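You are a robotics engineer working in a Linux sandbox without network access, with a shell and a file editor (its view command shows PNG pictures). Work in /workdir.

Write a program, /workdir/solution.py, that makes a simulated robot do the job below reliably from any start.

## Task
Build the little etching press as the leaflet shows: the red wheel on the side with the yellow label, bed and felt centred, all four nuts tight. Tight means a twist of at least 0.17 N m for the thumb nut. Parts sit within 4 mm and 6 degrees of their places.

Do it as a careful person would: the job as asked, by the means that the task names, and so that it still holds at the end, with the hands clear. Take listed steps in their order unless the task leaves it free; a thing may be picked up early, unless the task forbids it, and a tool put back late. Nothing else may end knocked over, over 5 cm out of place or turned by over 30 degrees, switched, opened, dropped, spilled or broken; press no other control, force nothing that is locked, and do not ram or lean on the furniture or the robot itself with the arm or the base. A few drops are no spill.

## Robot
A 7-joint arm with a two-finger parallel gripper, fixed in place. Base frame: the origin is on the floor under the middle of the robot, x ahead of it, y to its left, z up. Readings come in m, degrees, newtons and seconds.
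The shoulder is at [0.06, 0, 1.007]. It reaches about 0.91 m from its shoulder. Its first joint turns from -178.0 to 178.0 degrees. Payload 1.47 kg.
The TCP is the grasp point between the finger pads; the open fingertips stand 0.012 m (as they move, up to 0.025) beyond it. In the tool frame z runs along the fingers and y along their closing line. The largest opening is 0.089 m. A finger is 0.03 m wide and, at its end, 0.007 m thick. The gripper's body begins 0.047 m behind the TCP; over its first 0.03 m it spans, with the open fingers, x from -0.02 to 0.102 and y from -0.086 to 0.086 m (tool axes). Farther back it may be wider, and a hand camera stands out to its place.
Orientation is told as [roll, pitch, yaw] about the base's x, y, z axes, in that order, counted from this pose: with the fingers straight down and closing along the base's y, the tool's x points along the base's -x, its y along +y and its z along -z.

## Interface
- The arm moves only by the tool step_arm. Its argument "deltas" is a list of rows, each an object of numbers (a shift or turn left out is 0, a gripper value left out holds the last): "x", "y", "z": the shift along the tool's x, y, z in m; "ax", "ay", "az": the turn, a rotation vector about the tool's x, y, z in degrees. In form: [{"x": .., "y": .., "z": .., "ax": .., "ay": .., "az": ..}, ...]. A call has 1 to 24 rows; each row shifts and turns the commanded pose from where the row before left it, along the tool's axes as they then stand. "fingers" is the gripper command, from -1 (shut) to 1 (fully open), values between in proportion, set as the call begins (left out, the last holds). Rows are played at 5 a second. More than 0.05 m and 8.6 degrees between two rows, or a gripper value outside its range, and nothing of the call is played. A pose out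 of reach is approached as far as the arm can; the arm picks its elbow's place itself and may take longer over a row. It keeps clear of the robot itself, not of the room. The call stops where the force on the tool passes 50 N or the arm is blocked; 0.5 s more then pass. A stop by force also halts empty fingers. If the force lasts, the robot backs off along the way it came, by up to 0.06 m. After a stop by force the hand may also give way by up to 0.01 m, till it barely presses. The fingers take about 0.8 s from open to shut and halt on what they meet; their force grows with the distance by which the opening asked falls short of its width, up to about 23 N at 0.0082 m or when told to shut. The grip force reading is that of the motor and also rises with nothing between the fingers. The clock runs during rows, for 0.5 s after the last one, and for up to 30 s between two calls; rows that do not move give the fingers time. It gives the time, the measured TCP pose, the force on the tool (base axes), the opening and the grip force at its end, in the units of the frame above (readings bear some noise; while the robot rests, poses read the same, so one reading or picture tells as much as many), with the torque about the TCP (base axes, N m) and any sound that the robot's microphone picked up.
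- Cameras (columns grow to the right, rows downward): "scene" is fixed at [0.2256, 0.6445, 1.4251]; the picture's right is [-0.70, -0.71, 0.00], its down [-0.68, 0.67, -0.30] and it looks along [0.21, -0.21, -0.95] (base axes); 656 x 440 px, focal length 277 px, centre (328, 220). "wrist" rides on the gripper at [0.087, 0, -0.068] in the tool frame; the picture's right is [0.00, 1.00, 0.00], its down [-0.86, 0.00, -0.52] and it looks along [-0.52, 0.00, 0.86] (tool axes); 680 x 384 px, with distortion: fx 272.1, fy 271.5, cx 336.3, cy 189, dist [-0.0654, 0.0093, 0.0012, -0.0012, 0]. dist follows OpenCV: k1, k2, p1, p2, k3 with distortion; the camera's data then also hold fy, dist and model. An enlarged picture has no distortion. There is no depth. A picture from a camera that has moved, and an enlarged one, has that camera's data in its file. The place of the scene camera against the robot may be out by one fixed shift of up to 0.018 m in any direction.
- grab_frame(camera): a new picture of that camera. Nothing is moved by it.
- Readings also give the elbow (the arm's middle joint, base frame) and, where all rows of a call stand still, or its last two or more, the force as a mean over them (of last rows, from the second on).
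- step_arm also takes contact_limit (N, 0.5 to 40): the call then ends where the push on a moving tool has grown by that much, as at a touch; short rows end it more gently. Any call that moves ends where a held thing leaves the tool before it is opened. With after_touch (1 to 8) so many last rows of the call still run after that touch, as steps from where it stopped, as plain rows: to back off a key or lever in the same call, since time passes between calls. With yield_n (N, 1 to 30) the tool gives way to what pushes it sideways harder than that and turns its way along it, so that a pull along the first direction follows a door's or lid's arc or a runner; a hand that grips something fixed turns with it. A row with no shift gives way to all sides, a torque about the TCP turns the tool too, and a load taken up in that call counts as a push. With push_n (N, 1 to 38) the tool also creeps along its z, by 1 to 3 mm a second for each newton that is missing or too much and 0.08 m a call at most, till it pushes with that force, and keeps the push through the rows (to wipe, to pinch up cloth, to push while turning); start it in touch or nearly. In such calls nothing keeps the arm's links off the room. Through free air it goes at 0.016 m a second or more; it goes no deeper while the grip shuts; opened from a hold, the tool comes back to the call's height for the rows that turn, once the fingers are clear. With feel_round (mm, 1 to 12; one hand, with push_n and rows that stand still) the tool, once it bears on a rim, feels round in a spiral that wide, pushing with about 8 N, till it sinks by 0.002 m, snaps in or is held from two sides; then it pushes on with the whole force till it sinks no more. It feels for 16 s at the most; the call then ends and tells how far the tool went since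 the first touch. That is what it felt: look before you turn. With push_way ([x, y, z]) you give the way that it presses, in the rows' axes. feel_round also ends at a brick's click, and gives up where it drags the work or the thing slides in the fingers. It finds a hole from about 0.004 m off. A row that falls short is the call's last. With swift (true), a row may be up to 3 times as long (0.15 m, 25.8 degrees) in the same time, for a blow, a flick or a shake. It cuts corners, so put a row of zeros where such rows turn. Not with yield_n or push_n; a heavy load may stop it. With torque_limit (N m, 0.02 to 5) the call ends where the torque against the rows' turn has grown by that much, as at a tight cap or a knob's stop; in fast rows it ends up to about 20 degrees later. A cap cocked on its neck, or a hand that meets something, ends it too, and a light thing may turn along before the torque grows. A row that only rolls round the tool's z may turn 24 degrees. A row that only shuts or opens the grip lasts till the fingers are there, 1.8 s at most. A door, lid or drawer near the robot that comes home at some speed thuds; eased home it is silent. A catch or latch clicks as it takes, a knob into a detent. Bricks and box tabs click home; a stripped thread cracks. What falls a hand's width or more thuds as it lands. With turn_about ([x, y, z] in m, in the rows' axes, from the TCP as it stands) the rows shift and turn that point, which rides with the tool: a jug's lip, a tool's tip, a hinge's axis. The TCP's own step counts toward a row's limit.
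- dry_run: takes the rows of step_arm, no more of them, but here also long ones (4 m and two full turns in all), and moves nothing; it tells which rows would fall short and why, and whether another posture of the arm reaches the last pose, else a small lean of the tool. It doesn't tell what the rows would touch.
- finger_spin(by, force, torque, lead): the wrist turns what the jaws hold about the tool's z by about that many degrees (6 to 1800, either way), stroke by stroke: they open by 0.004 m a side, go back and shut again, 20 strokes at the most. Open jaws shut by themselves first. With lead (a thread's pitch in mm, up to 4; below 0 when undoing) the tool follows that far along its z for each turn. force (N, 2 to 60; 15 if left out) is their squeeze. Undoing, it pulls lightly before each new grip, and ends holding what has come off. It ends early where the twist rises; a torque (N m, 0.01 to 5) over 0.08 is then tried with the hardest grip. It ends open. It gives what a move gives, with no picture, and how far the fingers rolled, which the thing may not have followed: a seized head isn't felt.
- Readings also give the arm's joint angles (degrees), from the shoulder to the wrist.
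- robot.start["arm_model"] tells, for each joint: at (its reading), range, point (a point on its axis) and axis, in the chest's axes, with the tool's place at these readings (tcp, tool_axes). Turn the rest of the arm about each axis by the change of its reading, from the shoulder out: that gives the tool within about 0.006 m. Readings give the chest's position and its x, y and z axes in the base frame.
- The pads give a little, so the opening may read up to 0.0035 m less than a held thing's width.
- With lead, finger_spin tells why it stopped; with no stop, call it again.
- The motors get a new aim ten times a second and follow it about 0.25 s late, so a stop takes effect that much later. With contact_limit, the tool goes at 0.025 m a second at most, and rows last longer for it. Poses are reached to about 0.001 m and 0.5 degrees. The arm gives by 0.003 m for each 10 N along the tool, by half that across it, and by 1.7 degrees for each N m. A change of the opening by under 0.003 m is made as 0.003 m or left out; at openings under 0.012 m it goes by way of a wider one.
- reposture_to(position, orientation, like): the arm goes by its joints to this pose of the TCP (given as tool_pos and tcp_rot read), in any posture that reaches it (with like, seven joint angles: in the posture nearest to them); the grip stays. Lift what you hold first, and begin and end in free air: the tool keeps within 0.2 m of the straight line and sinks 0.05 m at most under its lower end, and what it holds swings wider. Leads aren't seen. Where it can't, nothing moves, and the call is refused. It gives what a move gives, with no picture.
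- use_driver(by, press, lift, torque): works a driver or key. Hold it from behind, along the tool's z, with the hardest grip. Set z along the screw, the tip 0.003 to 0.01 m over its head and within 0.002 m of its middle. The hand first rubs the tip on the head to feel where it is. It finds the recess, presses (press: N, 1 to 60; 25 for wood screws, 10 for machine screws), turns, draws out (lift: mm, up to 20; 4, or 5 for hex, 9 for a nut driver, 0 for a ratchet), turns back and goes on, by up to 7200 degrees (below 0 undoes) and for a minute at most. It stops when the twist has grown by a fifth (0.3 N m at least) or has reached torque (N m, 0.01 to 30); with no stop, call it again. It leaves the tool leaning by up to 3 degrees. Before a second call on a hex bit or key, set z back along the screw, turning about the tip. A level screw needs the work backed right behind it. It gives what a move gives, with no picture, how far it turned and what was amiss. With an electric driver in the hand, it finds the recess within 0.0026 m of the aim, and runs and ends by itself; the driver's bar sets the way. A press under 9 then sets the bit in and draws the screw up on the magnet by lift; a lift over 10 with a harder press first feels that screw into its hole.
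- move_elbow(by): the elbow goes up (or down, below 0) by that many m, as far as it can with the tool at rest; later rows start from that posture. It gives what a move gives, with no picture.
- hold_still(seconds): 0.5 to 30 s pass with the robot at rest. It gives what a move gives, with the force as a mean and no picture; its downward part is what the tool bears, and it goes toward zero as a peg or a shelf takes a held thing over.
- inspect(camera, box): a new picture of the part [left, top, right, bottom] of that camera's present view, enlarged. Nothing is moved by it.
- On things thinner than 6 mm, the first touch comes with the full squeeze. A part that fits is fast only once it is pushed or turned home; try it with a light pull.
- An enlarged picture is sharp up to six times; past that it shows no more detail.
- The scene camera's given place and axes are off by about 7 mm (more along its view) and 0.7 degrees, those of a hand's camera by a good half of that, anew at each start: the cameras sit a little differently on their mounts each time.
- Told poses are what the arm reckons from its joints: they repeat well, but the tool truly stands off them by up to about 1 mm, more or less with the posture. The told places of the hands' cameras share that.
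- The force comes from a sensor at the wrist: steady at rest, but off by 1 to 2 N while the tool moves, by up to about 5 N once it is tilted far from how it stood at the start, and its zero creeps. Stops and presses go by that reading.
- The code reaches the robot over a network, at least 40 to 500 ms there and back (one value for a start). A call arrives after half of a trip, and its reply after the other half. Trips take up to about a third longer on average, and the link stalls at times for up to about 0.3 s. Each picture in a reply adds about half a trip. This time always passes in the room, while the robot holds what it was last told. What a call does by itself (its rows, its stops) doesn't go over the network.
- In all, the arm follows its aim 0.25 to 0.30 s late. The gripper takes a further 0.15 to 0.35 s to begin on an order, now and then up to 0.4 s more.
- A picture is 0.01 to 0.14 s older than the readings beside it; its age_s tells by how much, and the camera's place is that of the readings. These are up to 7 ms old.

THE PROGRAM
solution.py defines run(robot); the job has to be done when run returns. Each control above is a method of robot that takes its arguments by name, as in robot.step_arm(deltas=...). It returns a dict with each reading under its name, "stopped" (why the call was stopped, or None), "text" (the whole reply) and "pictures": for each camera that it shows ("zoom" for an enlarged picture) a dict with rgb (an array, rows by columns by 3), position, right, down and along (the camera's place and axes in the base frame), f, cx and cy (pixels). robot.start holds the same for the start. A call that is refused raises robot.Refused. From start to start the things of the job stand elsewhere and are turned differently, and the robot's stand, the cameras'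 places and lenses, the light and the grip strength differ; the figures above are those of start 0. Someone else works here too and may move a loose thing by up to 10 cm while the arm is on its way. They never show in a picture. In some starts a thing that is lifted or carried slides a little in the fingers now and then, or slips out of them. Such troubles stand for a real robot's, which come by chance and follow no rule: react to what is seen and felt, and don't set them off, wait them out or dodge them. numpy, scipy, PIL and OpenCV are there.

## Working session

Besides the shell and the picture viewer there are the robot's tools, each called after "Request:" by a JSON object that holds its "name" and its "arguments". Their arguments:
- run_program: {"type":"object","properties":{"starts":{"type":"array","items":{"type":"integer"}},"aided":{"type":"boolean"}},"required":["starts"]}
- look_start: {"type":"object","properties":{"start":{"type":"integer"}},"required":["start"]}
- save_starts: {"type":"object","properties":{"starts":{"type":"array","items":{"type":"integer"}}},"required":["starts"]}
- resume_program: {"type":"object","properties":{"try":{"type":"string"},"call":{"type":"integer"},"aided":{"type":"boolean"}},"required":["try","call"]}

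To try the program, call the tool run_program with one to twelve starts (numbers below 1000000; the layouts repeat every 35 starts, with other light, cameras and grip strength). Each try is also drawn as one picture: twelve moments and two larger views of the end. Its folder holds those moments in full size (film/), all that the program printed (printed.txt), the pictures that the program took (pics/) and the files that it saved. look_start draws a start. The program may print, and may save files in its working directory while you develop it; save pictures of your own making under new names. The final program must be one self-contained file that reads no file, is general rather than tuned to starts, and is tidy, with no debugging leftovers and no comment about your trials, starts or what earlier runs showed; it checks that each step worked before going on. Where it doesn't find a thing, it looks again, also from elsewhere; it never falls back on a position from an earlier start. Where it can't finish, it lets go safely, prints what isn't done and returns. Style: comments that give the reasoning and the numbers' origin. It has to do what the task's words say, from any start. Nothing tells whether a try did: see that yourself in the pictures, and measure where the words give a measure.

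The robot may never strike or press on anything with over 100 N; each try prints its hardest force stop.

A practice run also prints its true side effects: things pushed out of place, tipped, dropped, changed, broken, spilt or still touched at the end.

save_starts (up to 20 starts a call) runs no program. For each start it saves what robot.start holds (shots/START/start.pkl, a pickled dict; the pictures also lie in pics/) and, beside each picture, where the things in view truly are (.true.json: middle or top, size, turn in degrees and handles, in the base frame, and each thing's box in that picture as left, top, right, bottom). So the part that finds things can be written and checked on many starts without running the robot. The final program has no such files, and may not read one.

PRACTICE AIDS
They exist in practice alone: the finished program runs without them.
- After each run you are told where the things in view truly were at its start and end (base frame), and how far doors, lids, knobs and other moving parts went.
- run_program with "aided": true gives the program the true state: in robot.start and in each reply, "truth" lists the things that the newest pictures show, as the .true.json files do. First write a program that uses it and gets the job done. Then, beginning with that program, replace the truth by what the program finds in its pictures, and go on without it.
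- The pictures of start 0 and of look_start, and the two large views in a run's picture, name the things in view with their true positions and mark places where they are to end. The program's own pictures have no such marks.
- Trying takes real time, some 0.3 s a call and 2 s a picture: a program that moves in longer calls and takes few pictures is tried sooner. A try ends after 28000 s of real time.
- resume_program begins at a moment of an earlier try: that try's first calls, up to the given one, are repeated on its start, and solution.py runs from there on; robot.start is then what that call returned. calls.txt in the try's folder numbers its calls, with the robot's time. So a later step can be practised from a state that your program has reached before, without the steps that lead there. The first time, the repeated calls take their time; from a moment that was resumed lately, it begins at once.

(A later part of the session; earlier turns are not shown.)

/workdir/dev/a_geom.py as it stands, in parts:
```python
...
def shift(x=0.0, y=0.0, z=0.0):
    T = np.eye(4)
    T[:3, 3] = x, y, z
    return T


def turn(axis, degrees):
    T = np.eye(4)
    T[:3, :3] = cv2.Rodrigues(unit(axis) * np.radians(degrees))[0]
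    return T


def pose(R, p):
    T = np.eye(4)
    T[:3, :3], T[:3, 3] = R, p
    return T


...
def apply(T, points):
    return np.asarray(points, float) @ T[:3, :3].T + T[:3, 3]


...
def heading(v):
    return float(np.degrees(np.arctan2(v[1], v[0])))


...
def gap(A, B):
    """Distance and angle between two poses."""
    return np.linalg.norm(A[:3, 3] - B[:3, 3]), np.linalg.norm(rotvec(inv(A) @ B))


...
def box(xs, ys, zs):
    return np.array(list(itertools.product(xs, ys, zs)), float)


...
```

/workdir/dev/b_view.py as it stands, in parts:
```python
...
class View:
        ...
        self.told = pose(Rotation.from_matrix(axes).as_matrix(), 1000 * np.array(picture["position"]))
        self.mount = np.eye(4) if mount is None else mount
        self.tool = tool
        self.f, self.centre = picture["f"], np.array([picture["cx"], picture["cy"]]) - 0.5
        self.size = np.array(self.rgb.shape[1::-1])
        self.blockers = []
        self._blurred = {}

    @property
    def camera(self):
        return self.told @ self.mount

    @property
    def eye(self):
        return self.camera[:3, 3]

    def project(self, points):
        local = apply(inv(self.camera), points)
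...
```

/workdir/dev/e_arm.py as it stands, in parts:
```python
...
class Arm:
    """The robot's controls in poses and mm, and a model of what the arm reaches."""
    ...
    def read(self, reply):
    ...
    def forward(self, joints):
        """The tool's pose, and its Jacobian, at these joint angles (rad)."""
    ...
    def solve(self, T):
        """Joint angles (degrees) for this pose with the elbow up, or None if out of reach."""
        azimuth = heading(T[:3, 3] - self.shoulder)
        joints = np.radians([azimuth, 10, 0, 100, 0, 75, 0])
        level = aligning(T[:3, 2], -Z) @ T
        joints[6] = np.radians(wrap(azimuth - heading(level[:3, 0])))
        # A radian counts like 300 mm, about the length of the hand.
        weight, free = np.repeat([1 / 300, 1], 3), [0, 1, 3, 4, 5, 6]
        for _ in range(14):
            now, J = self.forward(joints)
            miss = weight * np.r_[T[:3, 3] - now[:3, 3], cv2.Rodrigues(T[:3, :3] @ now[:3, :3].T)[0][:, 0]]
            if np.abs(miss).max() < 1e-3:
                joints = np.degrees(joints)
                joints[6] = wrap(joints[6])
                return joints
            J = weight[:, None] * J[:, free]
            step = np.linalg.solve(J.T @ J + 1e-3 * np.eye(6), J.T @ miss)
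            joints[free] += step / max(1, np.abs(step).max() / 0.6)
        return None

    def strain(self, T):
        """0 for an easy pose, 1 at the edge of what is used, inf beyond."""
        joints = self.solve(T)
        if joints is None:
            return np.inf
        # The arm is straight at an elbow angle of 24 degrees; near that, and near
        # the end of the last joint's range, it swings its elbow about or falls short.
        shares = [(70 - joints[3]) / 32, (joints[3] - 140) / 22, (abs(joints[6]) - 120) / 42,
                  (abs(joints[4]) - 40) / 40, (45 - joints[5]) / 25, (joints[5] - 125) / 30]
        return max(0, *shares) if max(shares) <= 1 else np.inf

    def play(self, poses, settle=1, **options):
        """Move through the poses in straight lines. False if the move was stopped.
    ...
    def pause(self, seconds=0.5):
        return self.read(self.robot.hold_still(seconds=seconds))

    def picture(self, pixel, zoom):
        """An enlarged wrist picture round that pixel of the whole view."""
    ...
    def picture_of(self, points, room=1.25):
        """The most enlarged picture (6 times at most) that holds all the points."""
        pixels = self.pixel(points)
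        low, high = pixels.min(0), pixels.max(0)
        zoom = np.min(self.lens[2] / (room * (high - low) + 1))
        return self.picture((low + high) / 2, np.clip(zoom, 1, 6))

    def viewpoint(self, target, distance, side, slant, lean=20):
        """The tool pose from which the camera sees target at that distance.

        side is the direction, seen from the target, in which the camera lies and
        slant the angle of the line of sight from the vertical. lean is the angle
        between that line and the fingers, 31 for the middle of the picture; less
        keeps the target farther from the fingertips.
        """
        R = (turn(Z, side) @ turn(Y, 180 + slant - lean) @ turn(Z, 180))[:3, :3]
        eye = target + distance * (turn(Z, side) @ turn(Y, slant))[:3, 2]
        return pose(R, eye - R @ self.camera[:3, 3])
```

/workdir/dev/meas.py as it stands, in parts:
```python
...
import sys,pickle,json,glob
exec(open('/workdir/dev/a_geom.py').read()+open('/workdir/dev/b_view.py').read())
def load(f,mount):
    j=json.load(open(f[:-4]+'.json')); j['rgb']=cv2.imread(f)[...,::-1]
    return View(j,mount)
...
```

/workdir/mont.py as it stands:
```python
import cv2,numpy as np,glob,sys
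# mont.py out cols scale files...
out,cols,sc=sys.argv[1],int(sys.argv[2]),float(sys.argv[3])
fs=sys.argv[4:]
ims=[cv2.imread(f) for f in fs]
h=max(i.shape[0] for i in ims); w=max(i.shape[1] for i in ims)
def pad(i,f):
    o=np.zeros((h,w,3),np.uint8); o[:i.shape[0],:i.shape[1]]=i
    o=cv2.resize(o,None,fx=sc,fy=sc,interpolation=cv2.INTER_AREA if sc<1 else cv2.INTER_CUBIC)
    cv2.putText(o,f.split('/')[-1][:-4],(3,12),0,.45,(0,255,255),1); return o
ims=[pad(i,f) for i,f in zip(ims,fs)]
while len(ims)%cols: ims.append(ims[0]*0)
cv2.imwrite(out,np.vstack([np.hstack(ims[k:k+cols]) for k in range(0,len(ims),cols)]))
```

Request:
{"name": "run_program", "arguments": {"starts": [9,10], "aided": true}}

```text
start 9: the program ran to its end; ended at 53 s after 41 calls; force stops 0; side effects: none; picture: runs/007_start9/film.png
truly, at the start (base frame, m): press frame middle [0.329, 0.526, 0.795], turned -41.0 degrees; drive roller middle [0.171, 0.586, 0.778], turned -43.0 degrees; press bed middle [0.151, 0.737, 0.76], turned -43.0 degrees; felt pad middle [0.107, 0.634, 0.798], turned 133.0 degrees; top roller middle [0.107, 0.64, 0.761], turned -41.0 degrees; brass bearing middle [0.305, 0.366, 0.748], turned -17.0 degrees; pressure block middle [0.494, 0.295, 0.756], turned 22.0 degrees; yoke bar middle [0.477, 0.41, 0.761], turned -45.0 degrees; brass bearing middle [0.448, 0.344, 0.756], turned -45.0 degrees; pressure block middle [0.63, 0.384, 0.748], turned 87.0 degrees; yoke bar middle [0.552, 0.335, 0.761], turned -45.0 degrees; thumb nut middle [0.366, 0.37, 0.755], turned -62.0 degrees; thumb nut middle [0.402, 0.298, 0.755], turned -45.0 degrees; thumb nut middle [0.44, 0.26, 0.755], turned -45.0 degrees; thumb nut middle [0.498, 0.218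, 0.755], turned -10.0 degrees; fittings board middle [0.465, 0.323, 0.748], turned -45.0 degrees
truly, at the end (base frame, m): press frame middle [0.329, 0.526, 0.795], turned -41.0 degrees; drive roller middle [0.171, 0.586, 0.778], turned -43.0 degrees; press bed middle [0.151, 0.737, 0.76], turned -43.0 degrees; felt pad middle [0.107, 0.634, 0.798], turned 133.0 degrees; top roller middle [0.107, 0.64, 0.761], turned -41.0 degrees; brass bearing middle [0.305, 0.366, 0.748], turned -17.0 degrees; pressure block middle [0.494, 0.295, 0.756], turned 22.0 degrees; yoke bar middle [0.477, 0.41, 0.761], turned -45.0 degrees; brass bearing middle [0.448, 0.344, 0.756], turned -45.0 degrees; thumb nut middle [0.366, 0.37, 0.755], turned -62.0 degrees; thumb nut middle [0.402, 0.298, 0.755], turned -45.0 degrees; thumb nut middle [0.44, 0.26, 0.755], turned -45.0 degrees; thumb nut middle [0.498, 0.218, 0.755], turned -10.0 degrees; fittings board middle [0.465, 0.323, 0.748], turned -45.0 degrees; press leaflet middle [0.382, 0.73, 0.873], turned -45.0 degrees; roller board middle [0.125, 0.665, 0.756], turned -43.0 degrees
[0.29 0.34] [0.19 0.39] [ 36. -22.   0. 119.   0.  63.  -0.] [ 20. -23.  12. 119.   6.  64.  -5.] 0
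[1.21 0.38] [1.3  0.38] [63.  5.  0. 91.  0. 64. -0.] [33.  6. 32. 91. -4. 64.  3.] 0
[0.81 0.3 ] [0.73 0.3 ] [ 35.   4.   0. 108.  12.  51. -34.] [ 17.   4.  19. 108.  10.  50. -33.] 0
[1.34 0.26] [1.14 0.26] [ 63.  -8.   0. 122.   0.  46.  -0.] [ 28.  -9.  33. 122.   8.  46.  -6.] 0
[0.79 0.19] [0.92 0.28] [ 91.   4.   0. 108. -12.  51.  34.] [ 40.   6.  52. 108. -18.  52.  38.] 0
[0.83 0.35] [0.57 0.35] [ 76.  21.   0.  82. -10.  77. -85.] [ 37.  31.  54.  81. -35.  84. -70.] 0
[0.81 0.19] [0.88 0.22] [63. 27.  0. 86.  0. 67. -0.] [ 36.  32.  36.  86. -19.  69.  12.] 0
[0.46 0.14] [0.22 0.23] [50. 21.  0. 83. 10. 77. 85.] [34. 23. 21. 82.  2. 76. 89.] 0
[0.39 0.33] [0.35 0.24] [ 57.   5.   0. 118.  12.  45. 136.] [ 38.   5.  19. 118.  10.  45. 138.] 0.3742625355180984

start 10: the program ran to its end; ended at 45 s after 41 calls; force stops 0; side effects: none; picture: runs/007_start10/film.png
truly, at the start (base frame, m): press frame middle [0.508, 0.19, 0.795], turned -93.0 degrees; drive roller middle [0.431, 0.348, 0.778], turned -87.0 degrees; press bed middle [0.52, 0.471, 0.76], turned -87.0 degrees; felt pad middle [0.414, 0.495, 0.758], turned -87.0 degrees; top roller middle [0.419, 0.403, 0.77], turned -87.0 degrees; brass bearing middle [0.433, -0.043, 0.756], turned 173.0 degrees; pressure block middle [0.574, -0.045, 0.748], turned -70.0 degrees; yoke bar middle [0.527, 0.003, 0.761], turned -90.0 degrees; brass bearing middle [0.485, -0.101, 0.756], turned -159.0 degrees; pressure block middle [0.512, -0.213, 0.748], turned 27.0 degrees; yoke bar middle [0.527, -0.103, 0.761], turned -90.0 degrees; thumb nut middle [0.373, 0.067, 0.751], turned -35.0 degrees; thumb nut middle [0.395, -0.023, 0.755], turned -90.0 degrees; thumb nut middle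 [0.395, -0.077, 0.755], turned -90.0 degrees; thumb nut middle [0.428, -0.222, 0.747], turned 45.0 degrees; roller board middle [0.452, 0.437, 0.756], turned -87.0 degrees
truly, at the end (base frame, m): press frame middle [0.508, 0.19, 0.795], turned -93.0 degrees; drive roller middle [0.431, 0.348, 0.778], turned -87.0 degrees; press bed middle [0.52, 0.471, 0.76], turned -87.0 degrees; felt pad middle [0.414, 0.495, 0.758], turned -87.0 degrees; top roller middle [0.419, 0.403, 0.77], turned -87.0 degrees; brass bearing middle [0.433, -0.043, 0.756], turned 173.0 degrees; pressure block middle [0.574, -0.045, 0.748], turned -70.0 degrees; yoke bar middle [0.527, 0.003, 0.761], turned -90.0 degrees; brass bearing middle [0.485, -0.101, 0.756], turned -159.0 degrees; pressure block middle [0.512, -0.213, 0.748], turned 27.0 degrees; yoke bar middle [0.527, -0.103, 0.761], turned -90.0 degrees; thumb nut middle [0.373, 0.067, 0.751], turned -35.0 degrees; thumb nut middle [0.395, -0.023, 0.755], turned -90.0 degrees; thumb nut middle [0.395, -0.077, 0.755], turned -90.0 degrees; thumb nut middle [0.428, -0.222, 0.747], turned 45.0 degrees; press leaflet middle [0.682, 0.19, 0.873], turned -90.0 degrees
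[0.91 0.1 ] [1.02 0.1 ] [ 48. -23.   0. 120.   0.  63.  -0.] [ 35. -23.  10. 119.   6.  64.  -4.] 0
[1.07 0.02] [1.01 0.12] [ 23. -15.   0. 113.   0.  62.  -0.] [ 22. -16.   0. 114.   0.  62.  -0.] 0
[0.44 0.3 ] [0.6  0.21] [-12. -13.   0. 126.  15.  51. -43.] [ 16. -15. -26. 127.   6.  50. -36.] 0
[0.45 0.38] [0.8  0.36] [ 23. -29.   0. 141.   0.  48.  -0.] [ 21. -29.   2. 141.   1.  48.  -1.] 0.02791451991283044
[1.5  0.35] [1.11 0.35] [ 58. -13.   0. 126. -15.  51.  42.] [ 26. -15.  29. 126.  -4.  50.  34.] 0
[1.05 0.13] [1.05 0.22] [ 38.   1.   0. 109. -11.  71. -81.] [ 24.   1.  15. 109. -11.  71. -81.] 0
[0.8 0.1] [0.88 0.02] [ 23.   7.   0. 114.  -0.  58.  -0.] [ 18.   7.   6. 114.  -1.  58.   0.] 0
[0.16 0.17] [0.24 0.24] [  7.   1.   0. 109.  11.  71.  81.] [ 11.   1.  -4. 109.  11.  71.  81.] 0
[0.83 0.26] [0.83 0.26] [ 15. -14.   0. 139.  13.  44. 133.] [ 11. -14.   4. 139.  14.  44. 133.] 0.32074436787005534
```

```bash
ls -l --time-style=full-iso /workdir/runs/ /workdir/solution.py | tail -4
```

```text
drwxr-xr-x 4 agent agent 4096 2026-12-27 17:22:02.411263597 +0000 005_start11
drwxr-xr-x 4 agent agent 4096 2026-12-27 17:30:51.303285905 +0000 006_start11
drwxr-xr-x 4 agent agent 4096 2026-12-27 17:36:30.087300194 +0000 007_start10
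drwxr-xr-x 4 agent agent 4096 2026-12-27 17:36:33.239300327 +0000 007_start9
```

```bash
cd /workdir; F=(runs/007_start9/pics/*zoom.png); python3 mont.py m.png 4 .75 ${F[@]}
```

```text
(no output)
```

View /workdir/m.png

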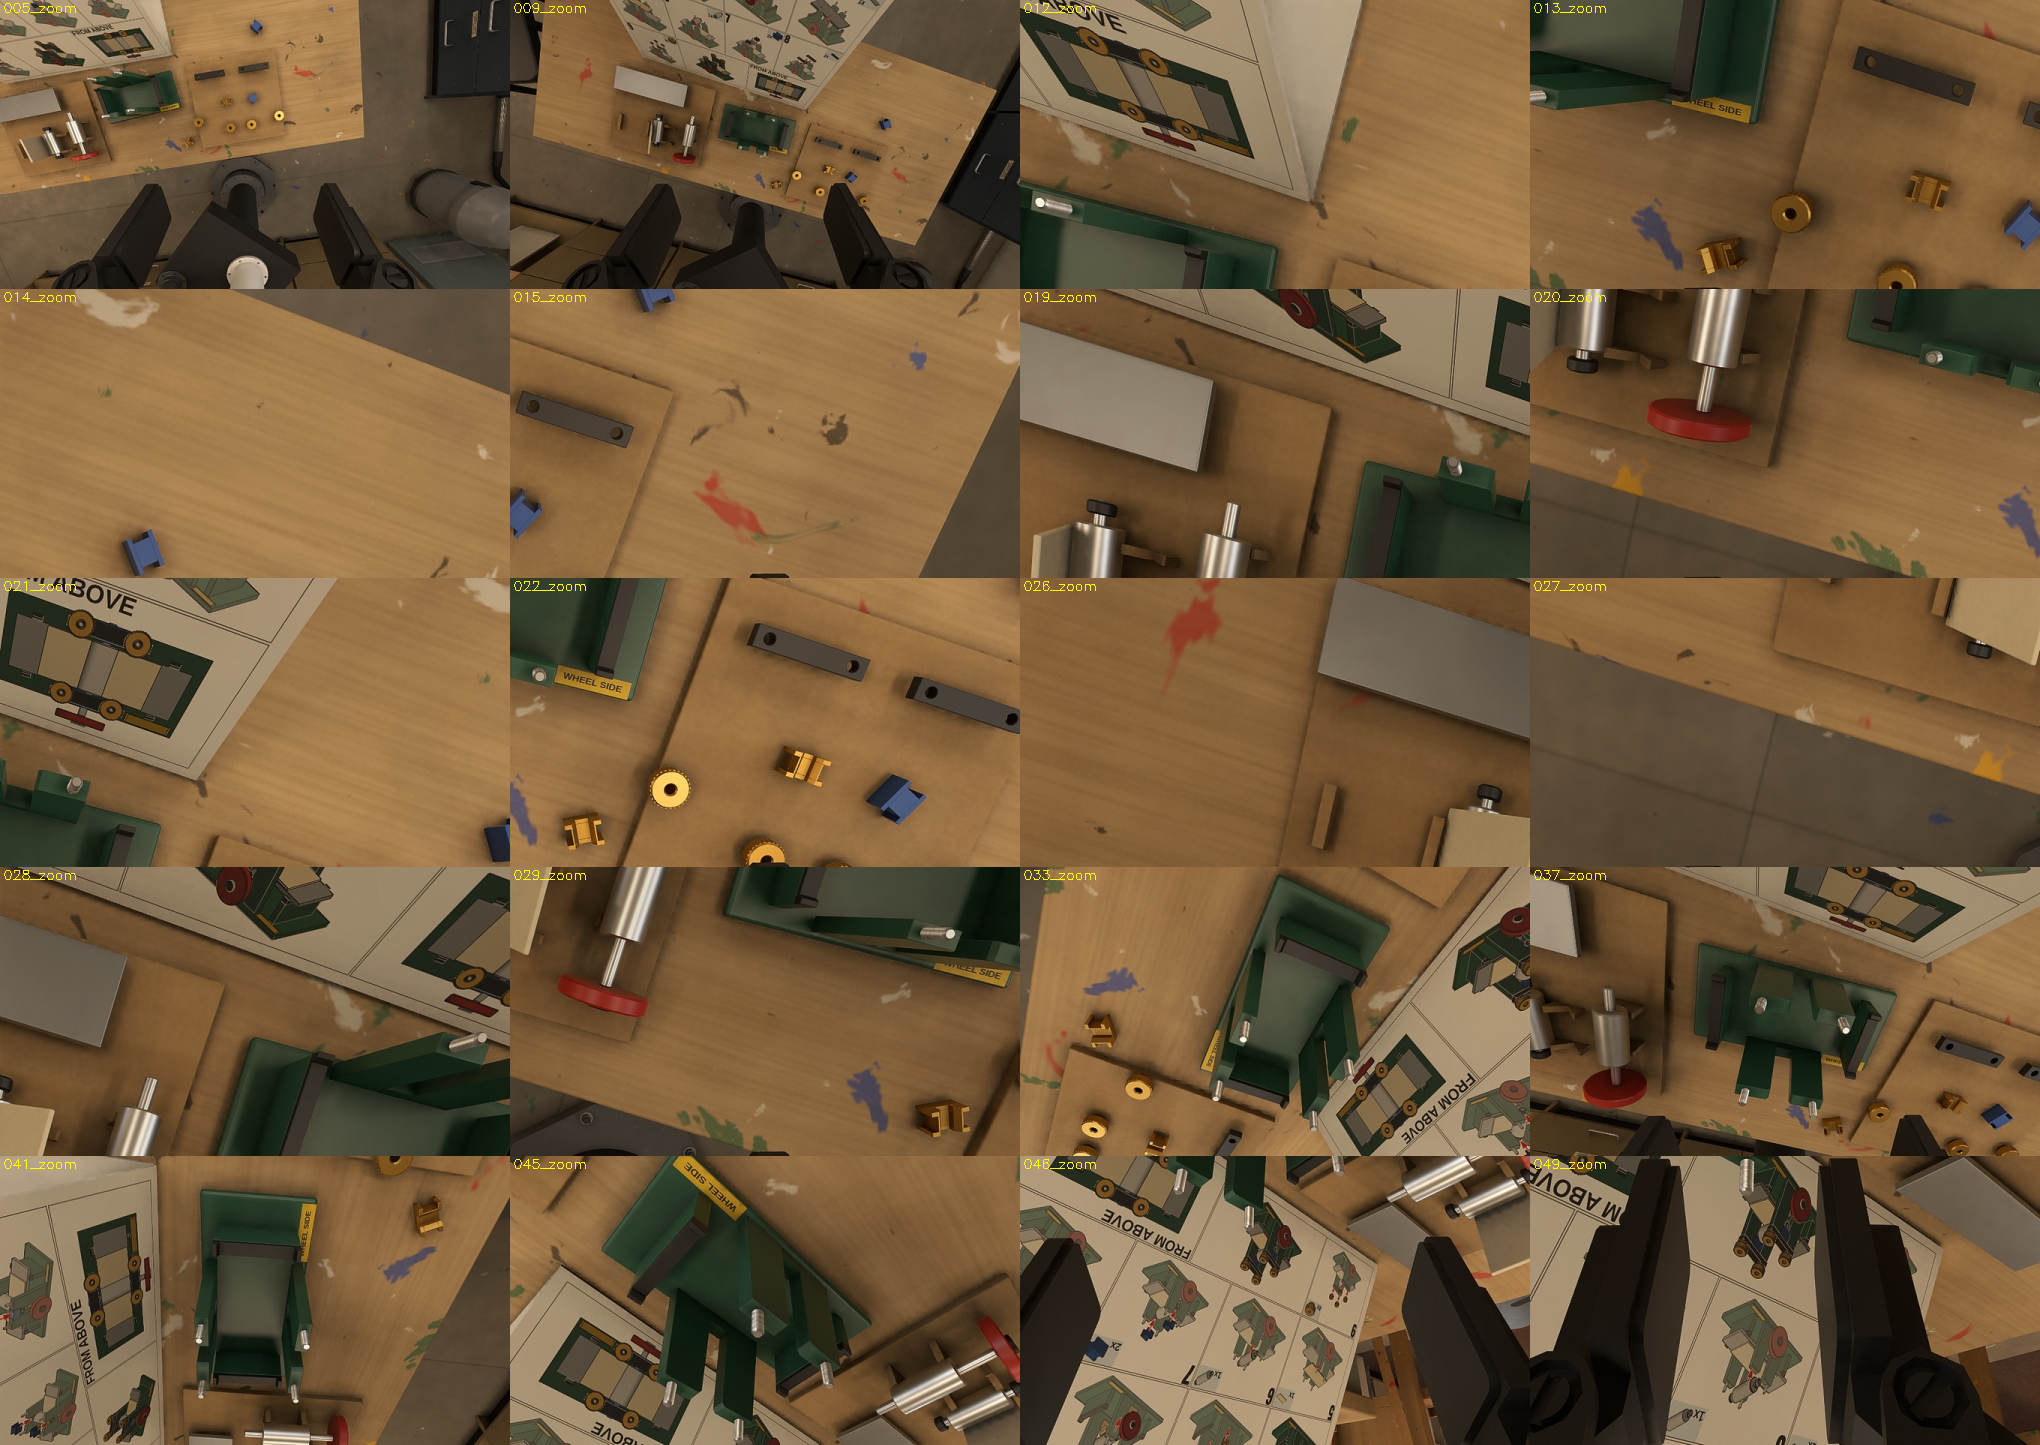

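```bash
cd /workdir; python3 - <<'EOF'
import pickle,numpy as np
D=pickle.load(open('/workdir/runs/007_start9/survey.pkl','rb'))
s=pickle.load(open('/workdir/shots/9/start.pkl','rb'))['pictures']['wrist']; print(s['f'],s['cx'],s['cy'],s['rgb'].shape,s['dist'])
for v in D['over'][:1]+D['tiles'][0]:
    k=v['f']/s['f']; c=v['centre']+.5; print(v['f'],c,'box',(np.array([s['cx'],s['cy']])-c/k).round(1),(np.array([s['cx'],s['cy']])+(np.array([680,384])-c)/k).round(1))
print([(340+u*680/6.3-113.3,v*384-64) for u in(-1,1) for v in (1/6,.48)])
for i in range(20):
    s=pickle.load(open(f'/workdir/shots/{i}/start.pkl','rb'))['pictures']['wrist']; print(s['f'],s['rgb'].shape[:2],end='; ')
EOF
```

```text
272.1 336.3 189.0 (384, 680, 3) [-0.0654  0.0093  0.0012 -0.0012  0.    ]
241.8 [333.6 190.7] box [-39.1 -25.6] [726.1 406.5]
735.2 [642.1 550.7] box [ 98.7 -14.8] [350.3 127.3]
781.8 [653.2 208.4] box [109.  116.5] [345.6 250.1]
726.8 [ 16.2 548.8] box [330.2 -16.5] [584.8 127.3]
775.9 [  3.8 208.4] box [335.  115.9] [573.4 250.6]
[(118.76349206349205, 0.0), (118.76349206349205, 120.32), (334.63650793650794, 0.0), (334.63650793650794, 120.32)]
272.1 (384, 680); 272.1 (384, 680); 272.1 (384, 680); 272.1 (384, 680); 272.1 (384, 680); 272.1 (384, 680); 272.1 (384, 680); 272.1 (384, 680); 272.1 (384, 680); 272.1 (384, 680); 272.1 (384, 680); 272.1 (384, 680); 272.1 (384, 680); 272.1 (384, 680); 272.1 (384, 680); 272.1 (384, 680); 272.1 (384, 680); 272.1 (384, 680); 272.1 (384, 680); 272.1 (384, 680); 
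```

```bash
cd /workdir; python3 - <<'EOF'
s=open('/workdir/dev/e_arm.py').read()
s=s.replace('''    def viewpoint(''','''    def panorama(self):
        """One sharp picture of all that lies beyond the open fingertips, from six enlarged ones."""
        f, centre, size = 780.0, np.array([1000.0, 550.0]), (2000, 760)
        canvas = np.zeros((size[1], size[0], 3), np.uint8)
        for spot in itertools.product((0.17, 0.83, 0.5), (0.17, 0.505)):
            tile = self.picture(self.lens[2] * spot, 2.9)
            ratio = f / tile.f
            cv2.warpAffine(tile.rgb, np.c_[ratio * np.eye(2), centre - ratio * tile.centre], size, canvas,
                           cv2.INTER_LINEAR, cv2.BORDER_TRANSPARENT)
        return tile.redrawn(canvas, f, centre)

    def viewpoint(''')
s=s.replace('''        weight, free = np.repeat([1 / 300, 1], 3), [0, 1, 3, 4, 5, 6]
''','''        # The third joint, which swings the elbow out, is made dear to use.
        weight, cost = np.repeat([1 / 300, 1], 3), 1e-3 * np.diag([1, 1, 30, 1, 1, 1, 1])
''').replace('''            J = weight[:, None] * J[:, free]
            step = np.linalg.solve(J.T @ J + 1e-3 * np.eye(6), J.T @ miss)
            joints[free] += step''','''            J = weight[:, None] * J
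            step = np.linalg.solve(J.T @ J + cost, J.T @ miss)
            joints += step''').replace("(45 - joints[5]) / 25","(20 - joints[5]) / 50")
open('/workdir/dev/e_arm.py','w').write(s)
s=open('/workdir/dev/b_view.py').read()
s=s.replace('''    @property
    def camera(''','''    def redrawn(self, rgb, f, centre):
        """Another picture from the same camera."""
        view = copy.copy(self)
        view.rgb, view.f, view.centre = rgb, f, centre
        view.size, view._blurred = np.array(rgb.shape[1::-1]), {}
        return view

    @property
    def camera(''')
open('/workdir/dev/b_view.py','w').write(s)
s=open('/workdir/dev/a_geom.py').read()
open('/workdir/dev/a_geom.py','w').write('import copy\n'+s)
EOF
cat dev/a_geom.py dev/b_view.py dev/e_arm.py > solution.py; cat >> solution.py <<'EOF'
import pickle,time
def swing(arm,goal,**kw):
    q0,q1=arm.solve(arm.tool),arm.solve(goal)
    n=int(max(np.abs(q1-q0).max()/8,gap(arm.tool,goal)[0]/40))+1
    P=[pose(arm.forward(np.radians(q0+(q1-q0)*k/n))[0][:3,:3],arm.tool[:3,3]+(goal[:3,3]-arm.tool[:3,3])*k/n) for k in range(1,n)]+[goal]
    arm.play(P,stride=48,settle=2,**kw)
def run(robot):
    arm=Arm(robot); D={'truth':robot.start['truth']}
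    def keep(v): return dict(rgb=cv2.imencode('.png',v.rgb)[1],told=v.told,f=v.f,centre=v.centre,tool=v.tool,opening=arm.opening)
    f=1000*np.array([t for t in robot.start['truth'] if t['name']=='press frame'][0]['centre']); f[2]=740
    out=[t for t in robot.start['truth'] if t['name']=='yoke bar'][0]['yaw']+90
    az=heading(arm.tool[:3,3]-arm.shoulder)
    arm.play([shift(z=1100-arm.tool[2,3])@arm.tool])
    swing(arm,arm.viewpoint(apply(turn(Z,az),[540,0,740])+(60,0,0),500,az,0))
    D['over']=[keep(arm.picture(arm.lens[1],1))]
    az=heading(f-arm.shoulder)
    swing(arm,arm.viewpoint(f+apply(turn(Z,az),[60,0,0]),520,az,0,28))
    D['over'].append(keep(arm.picture(arm.lens[1],1)))
    D['pano']=[]
    for d in (-260,-30,200):
        p=f+apply(turn(Z,out),[-20,d,0])
        swing(arm,arm.viewpoint(p,420,out,0))
        D['pano'].append(keep(arm.panorama()))
    D['cal']=[]
    for side,slant,d in ((az+100,35,330),(az,25,230),(az-100,35,330),(az-150,40,260)):
        g=arm.viewpoint(f+(0,0,50),d,side,slant,25)
        if arm.solve(g) is None: continue
        swing(arm,g)
        D['cal'].append(keep(arm.picture_of(f+box((-80,80),(-80,80),(0,90)),1)))
    swing(arm,arm.viewpoint(f+apply(turn(Z,out),[0,-330,0]),250,out-90,0,31))
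    D['fingers']=[keep(arm.picture((340,300),1.9))]
    arm.play([arm.tool],settle=4,fingers=-.3); arm.pause()
    D['fingers'].append(keep(arm.picture((340,290),3)))
    pickle.dump(D,open('survey.pkl','wb'))
EOF
```

```text
(no output)
```

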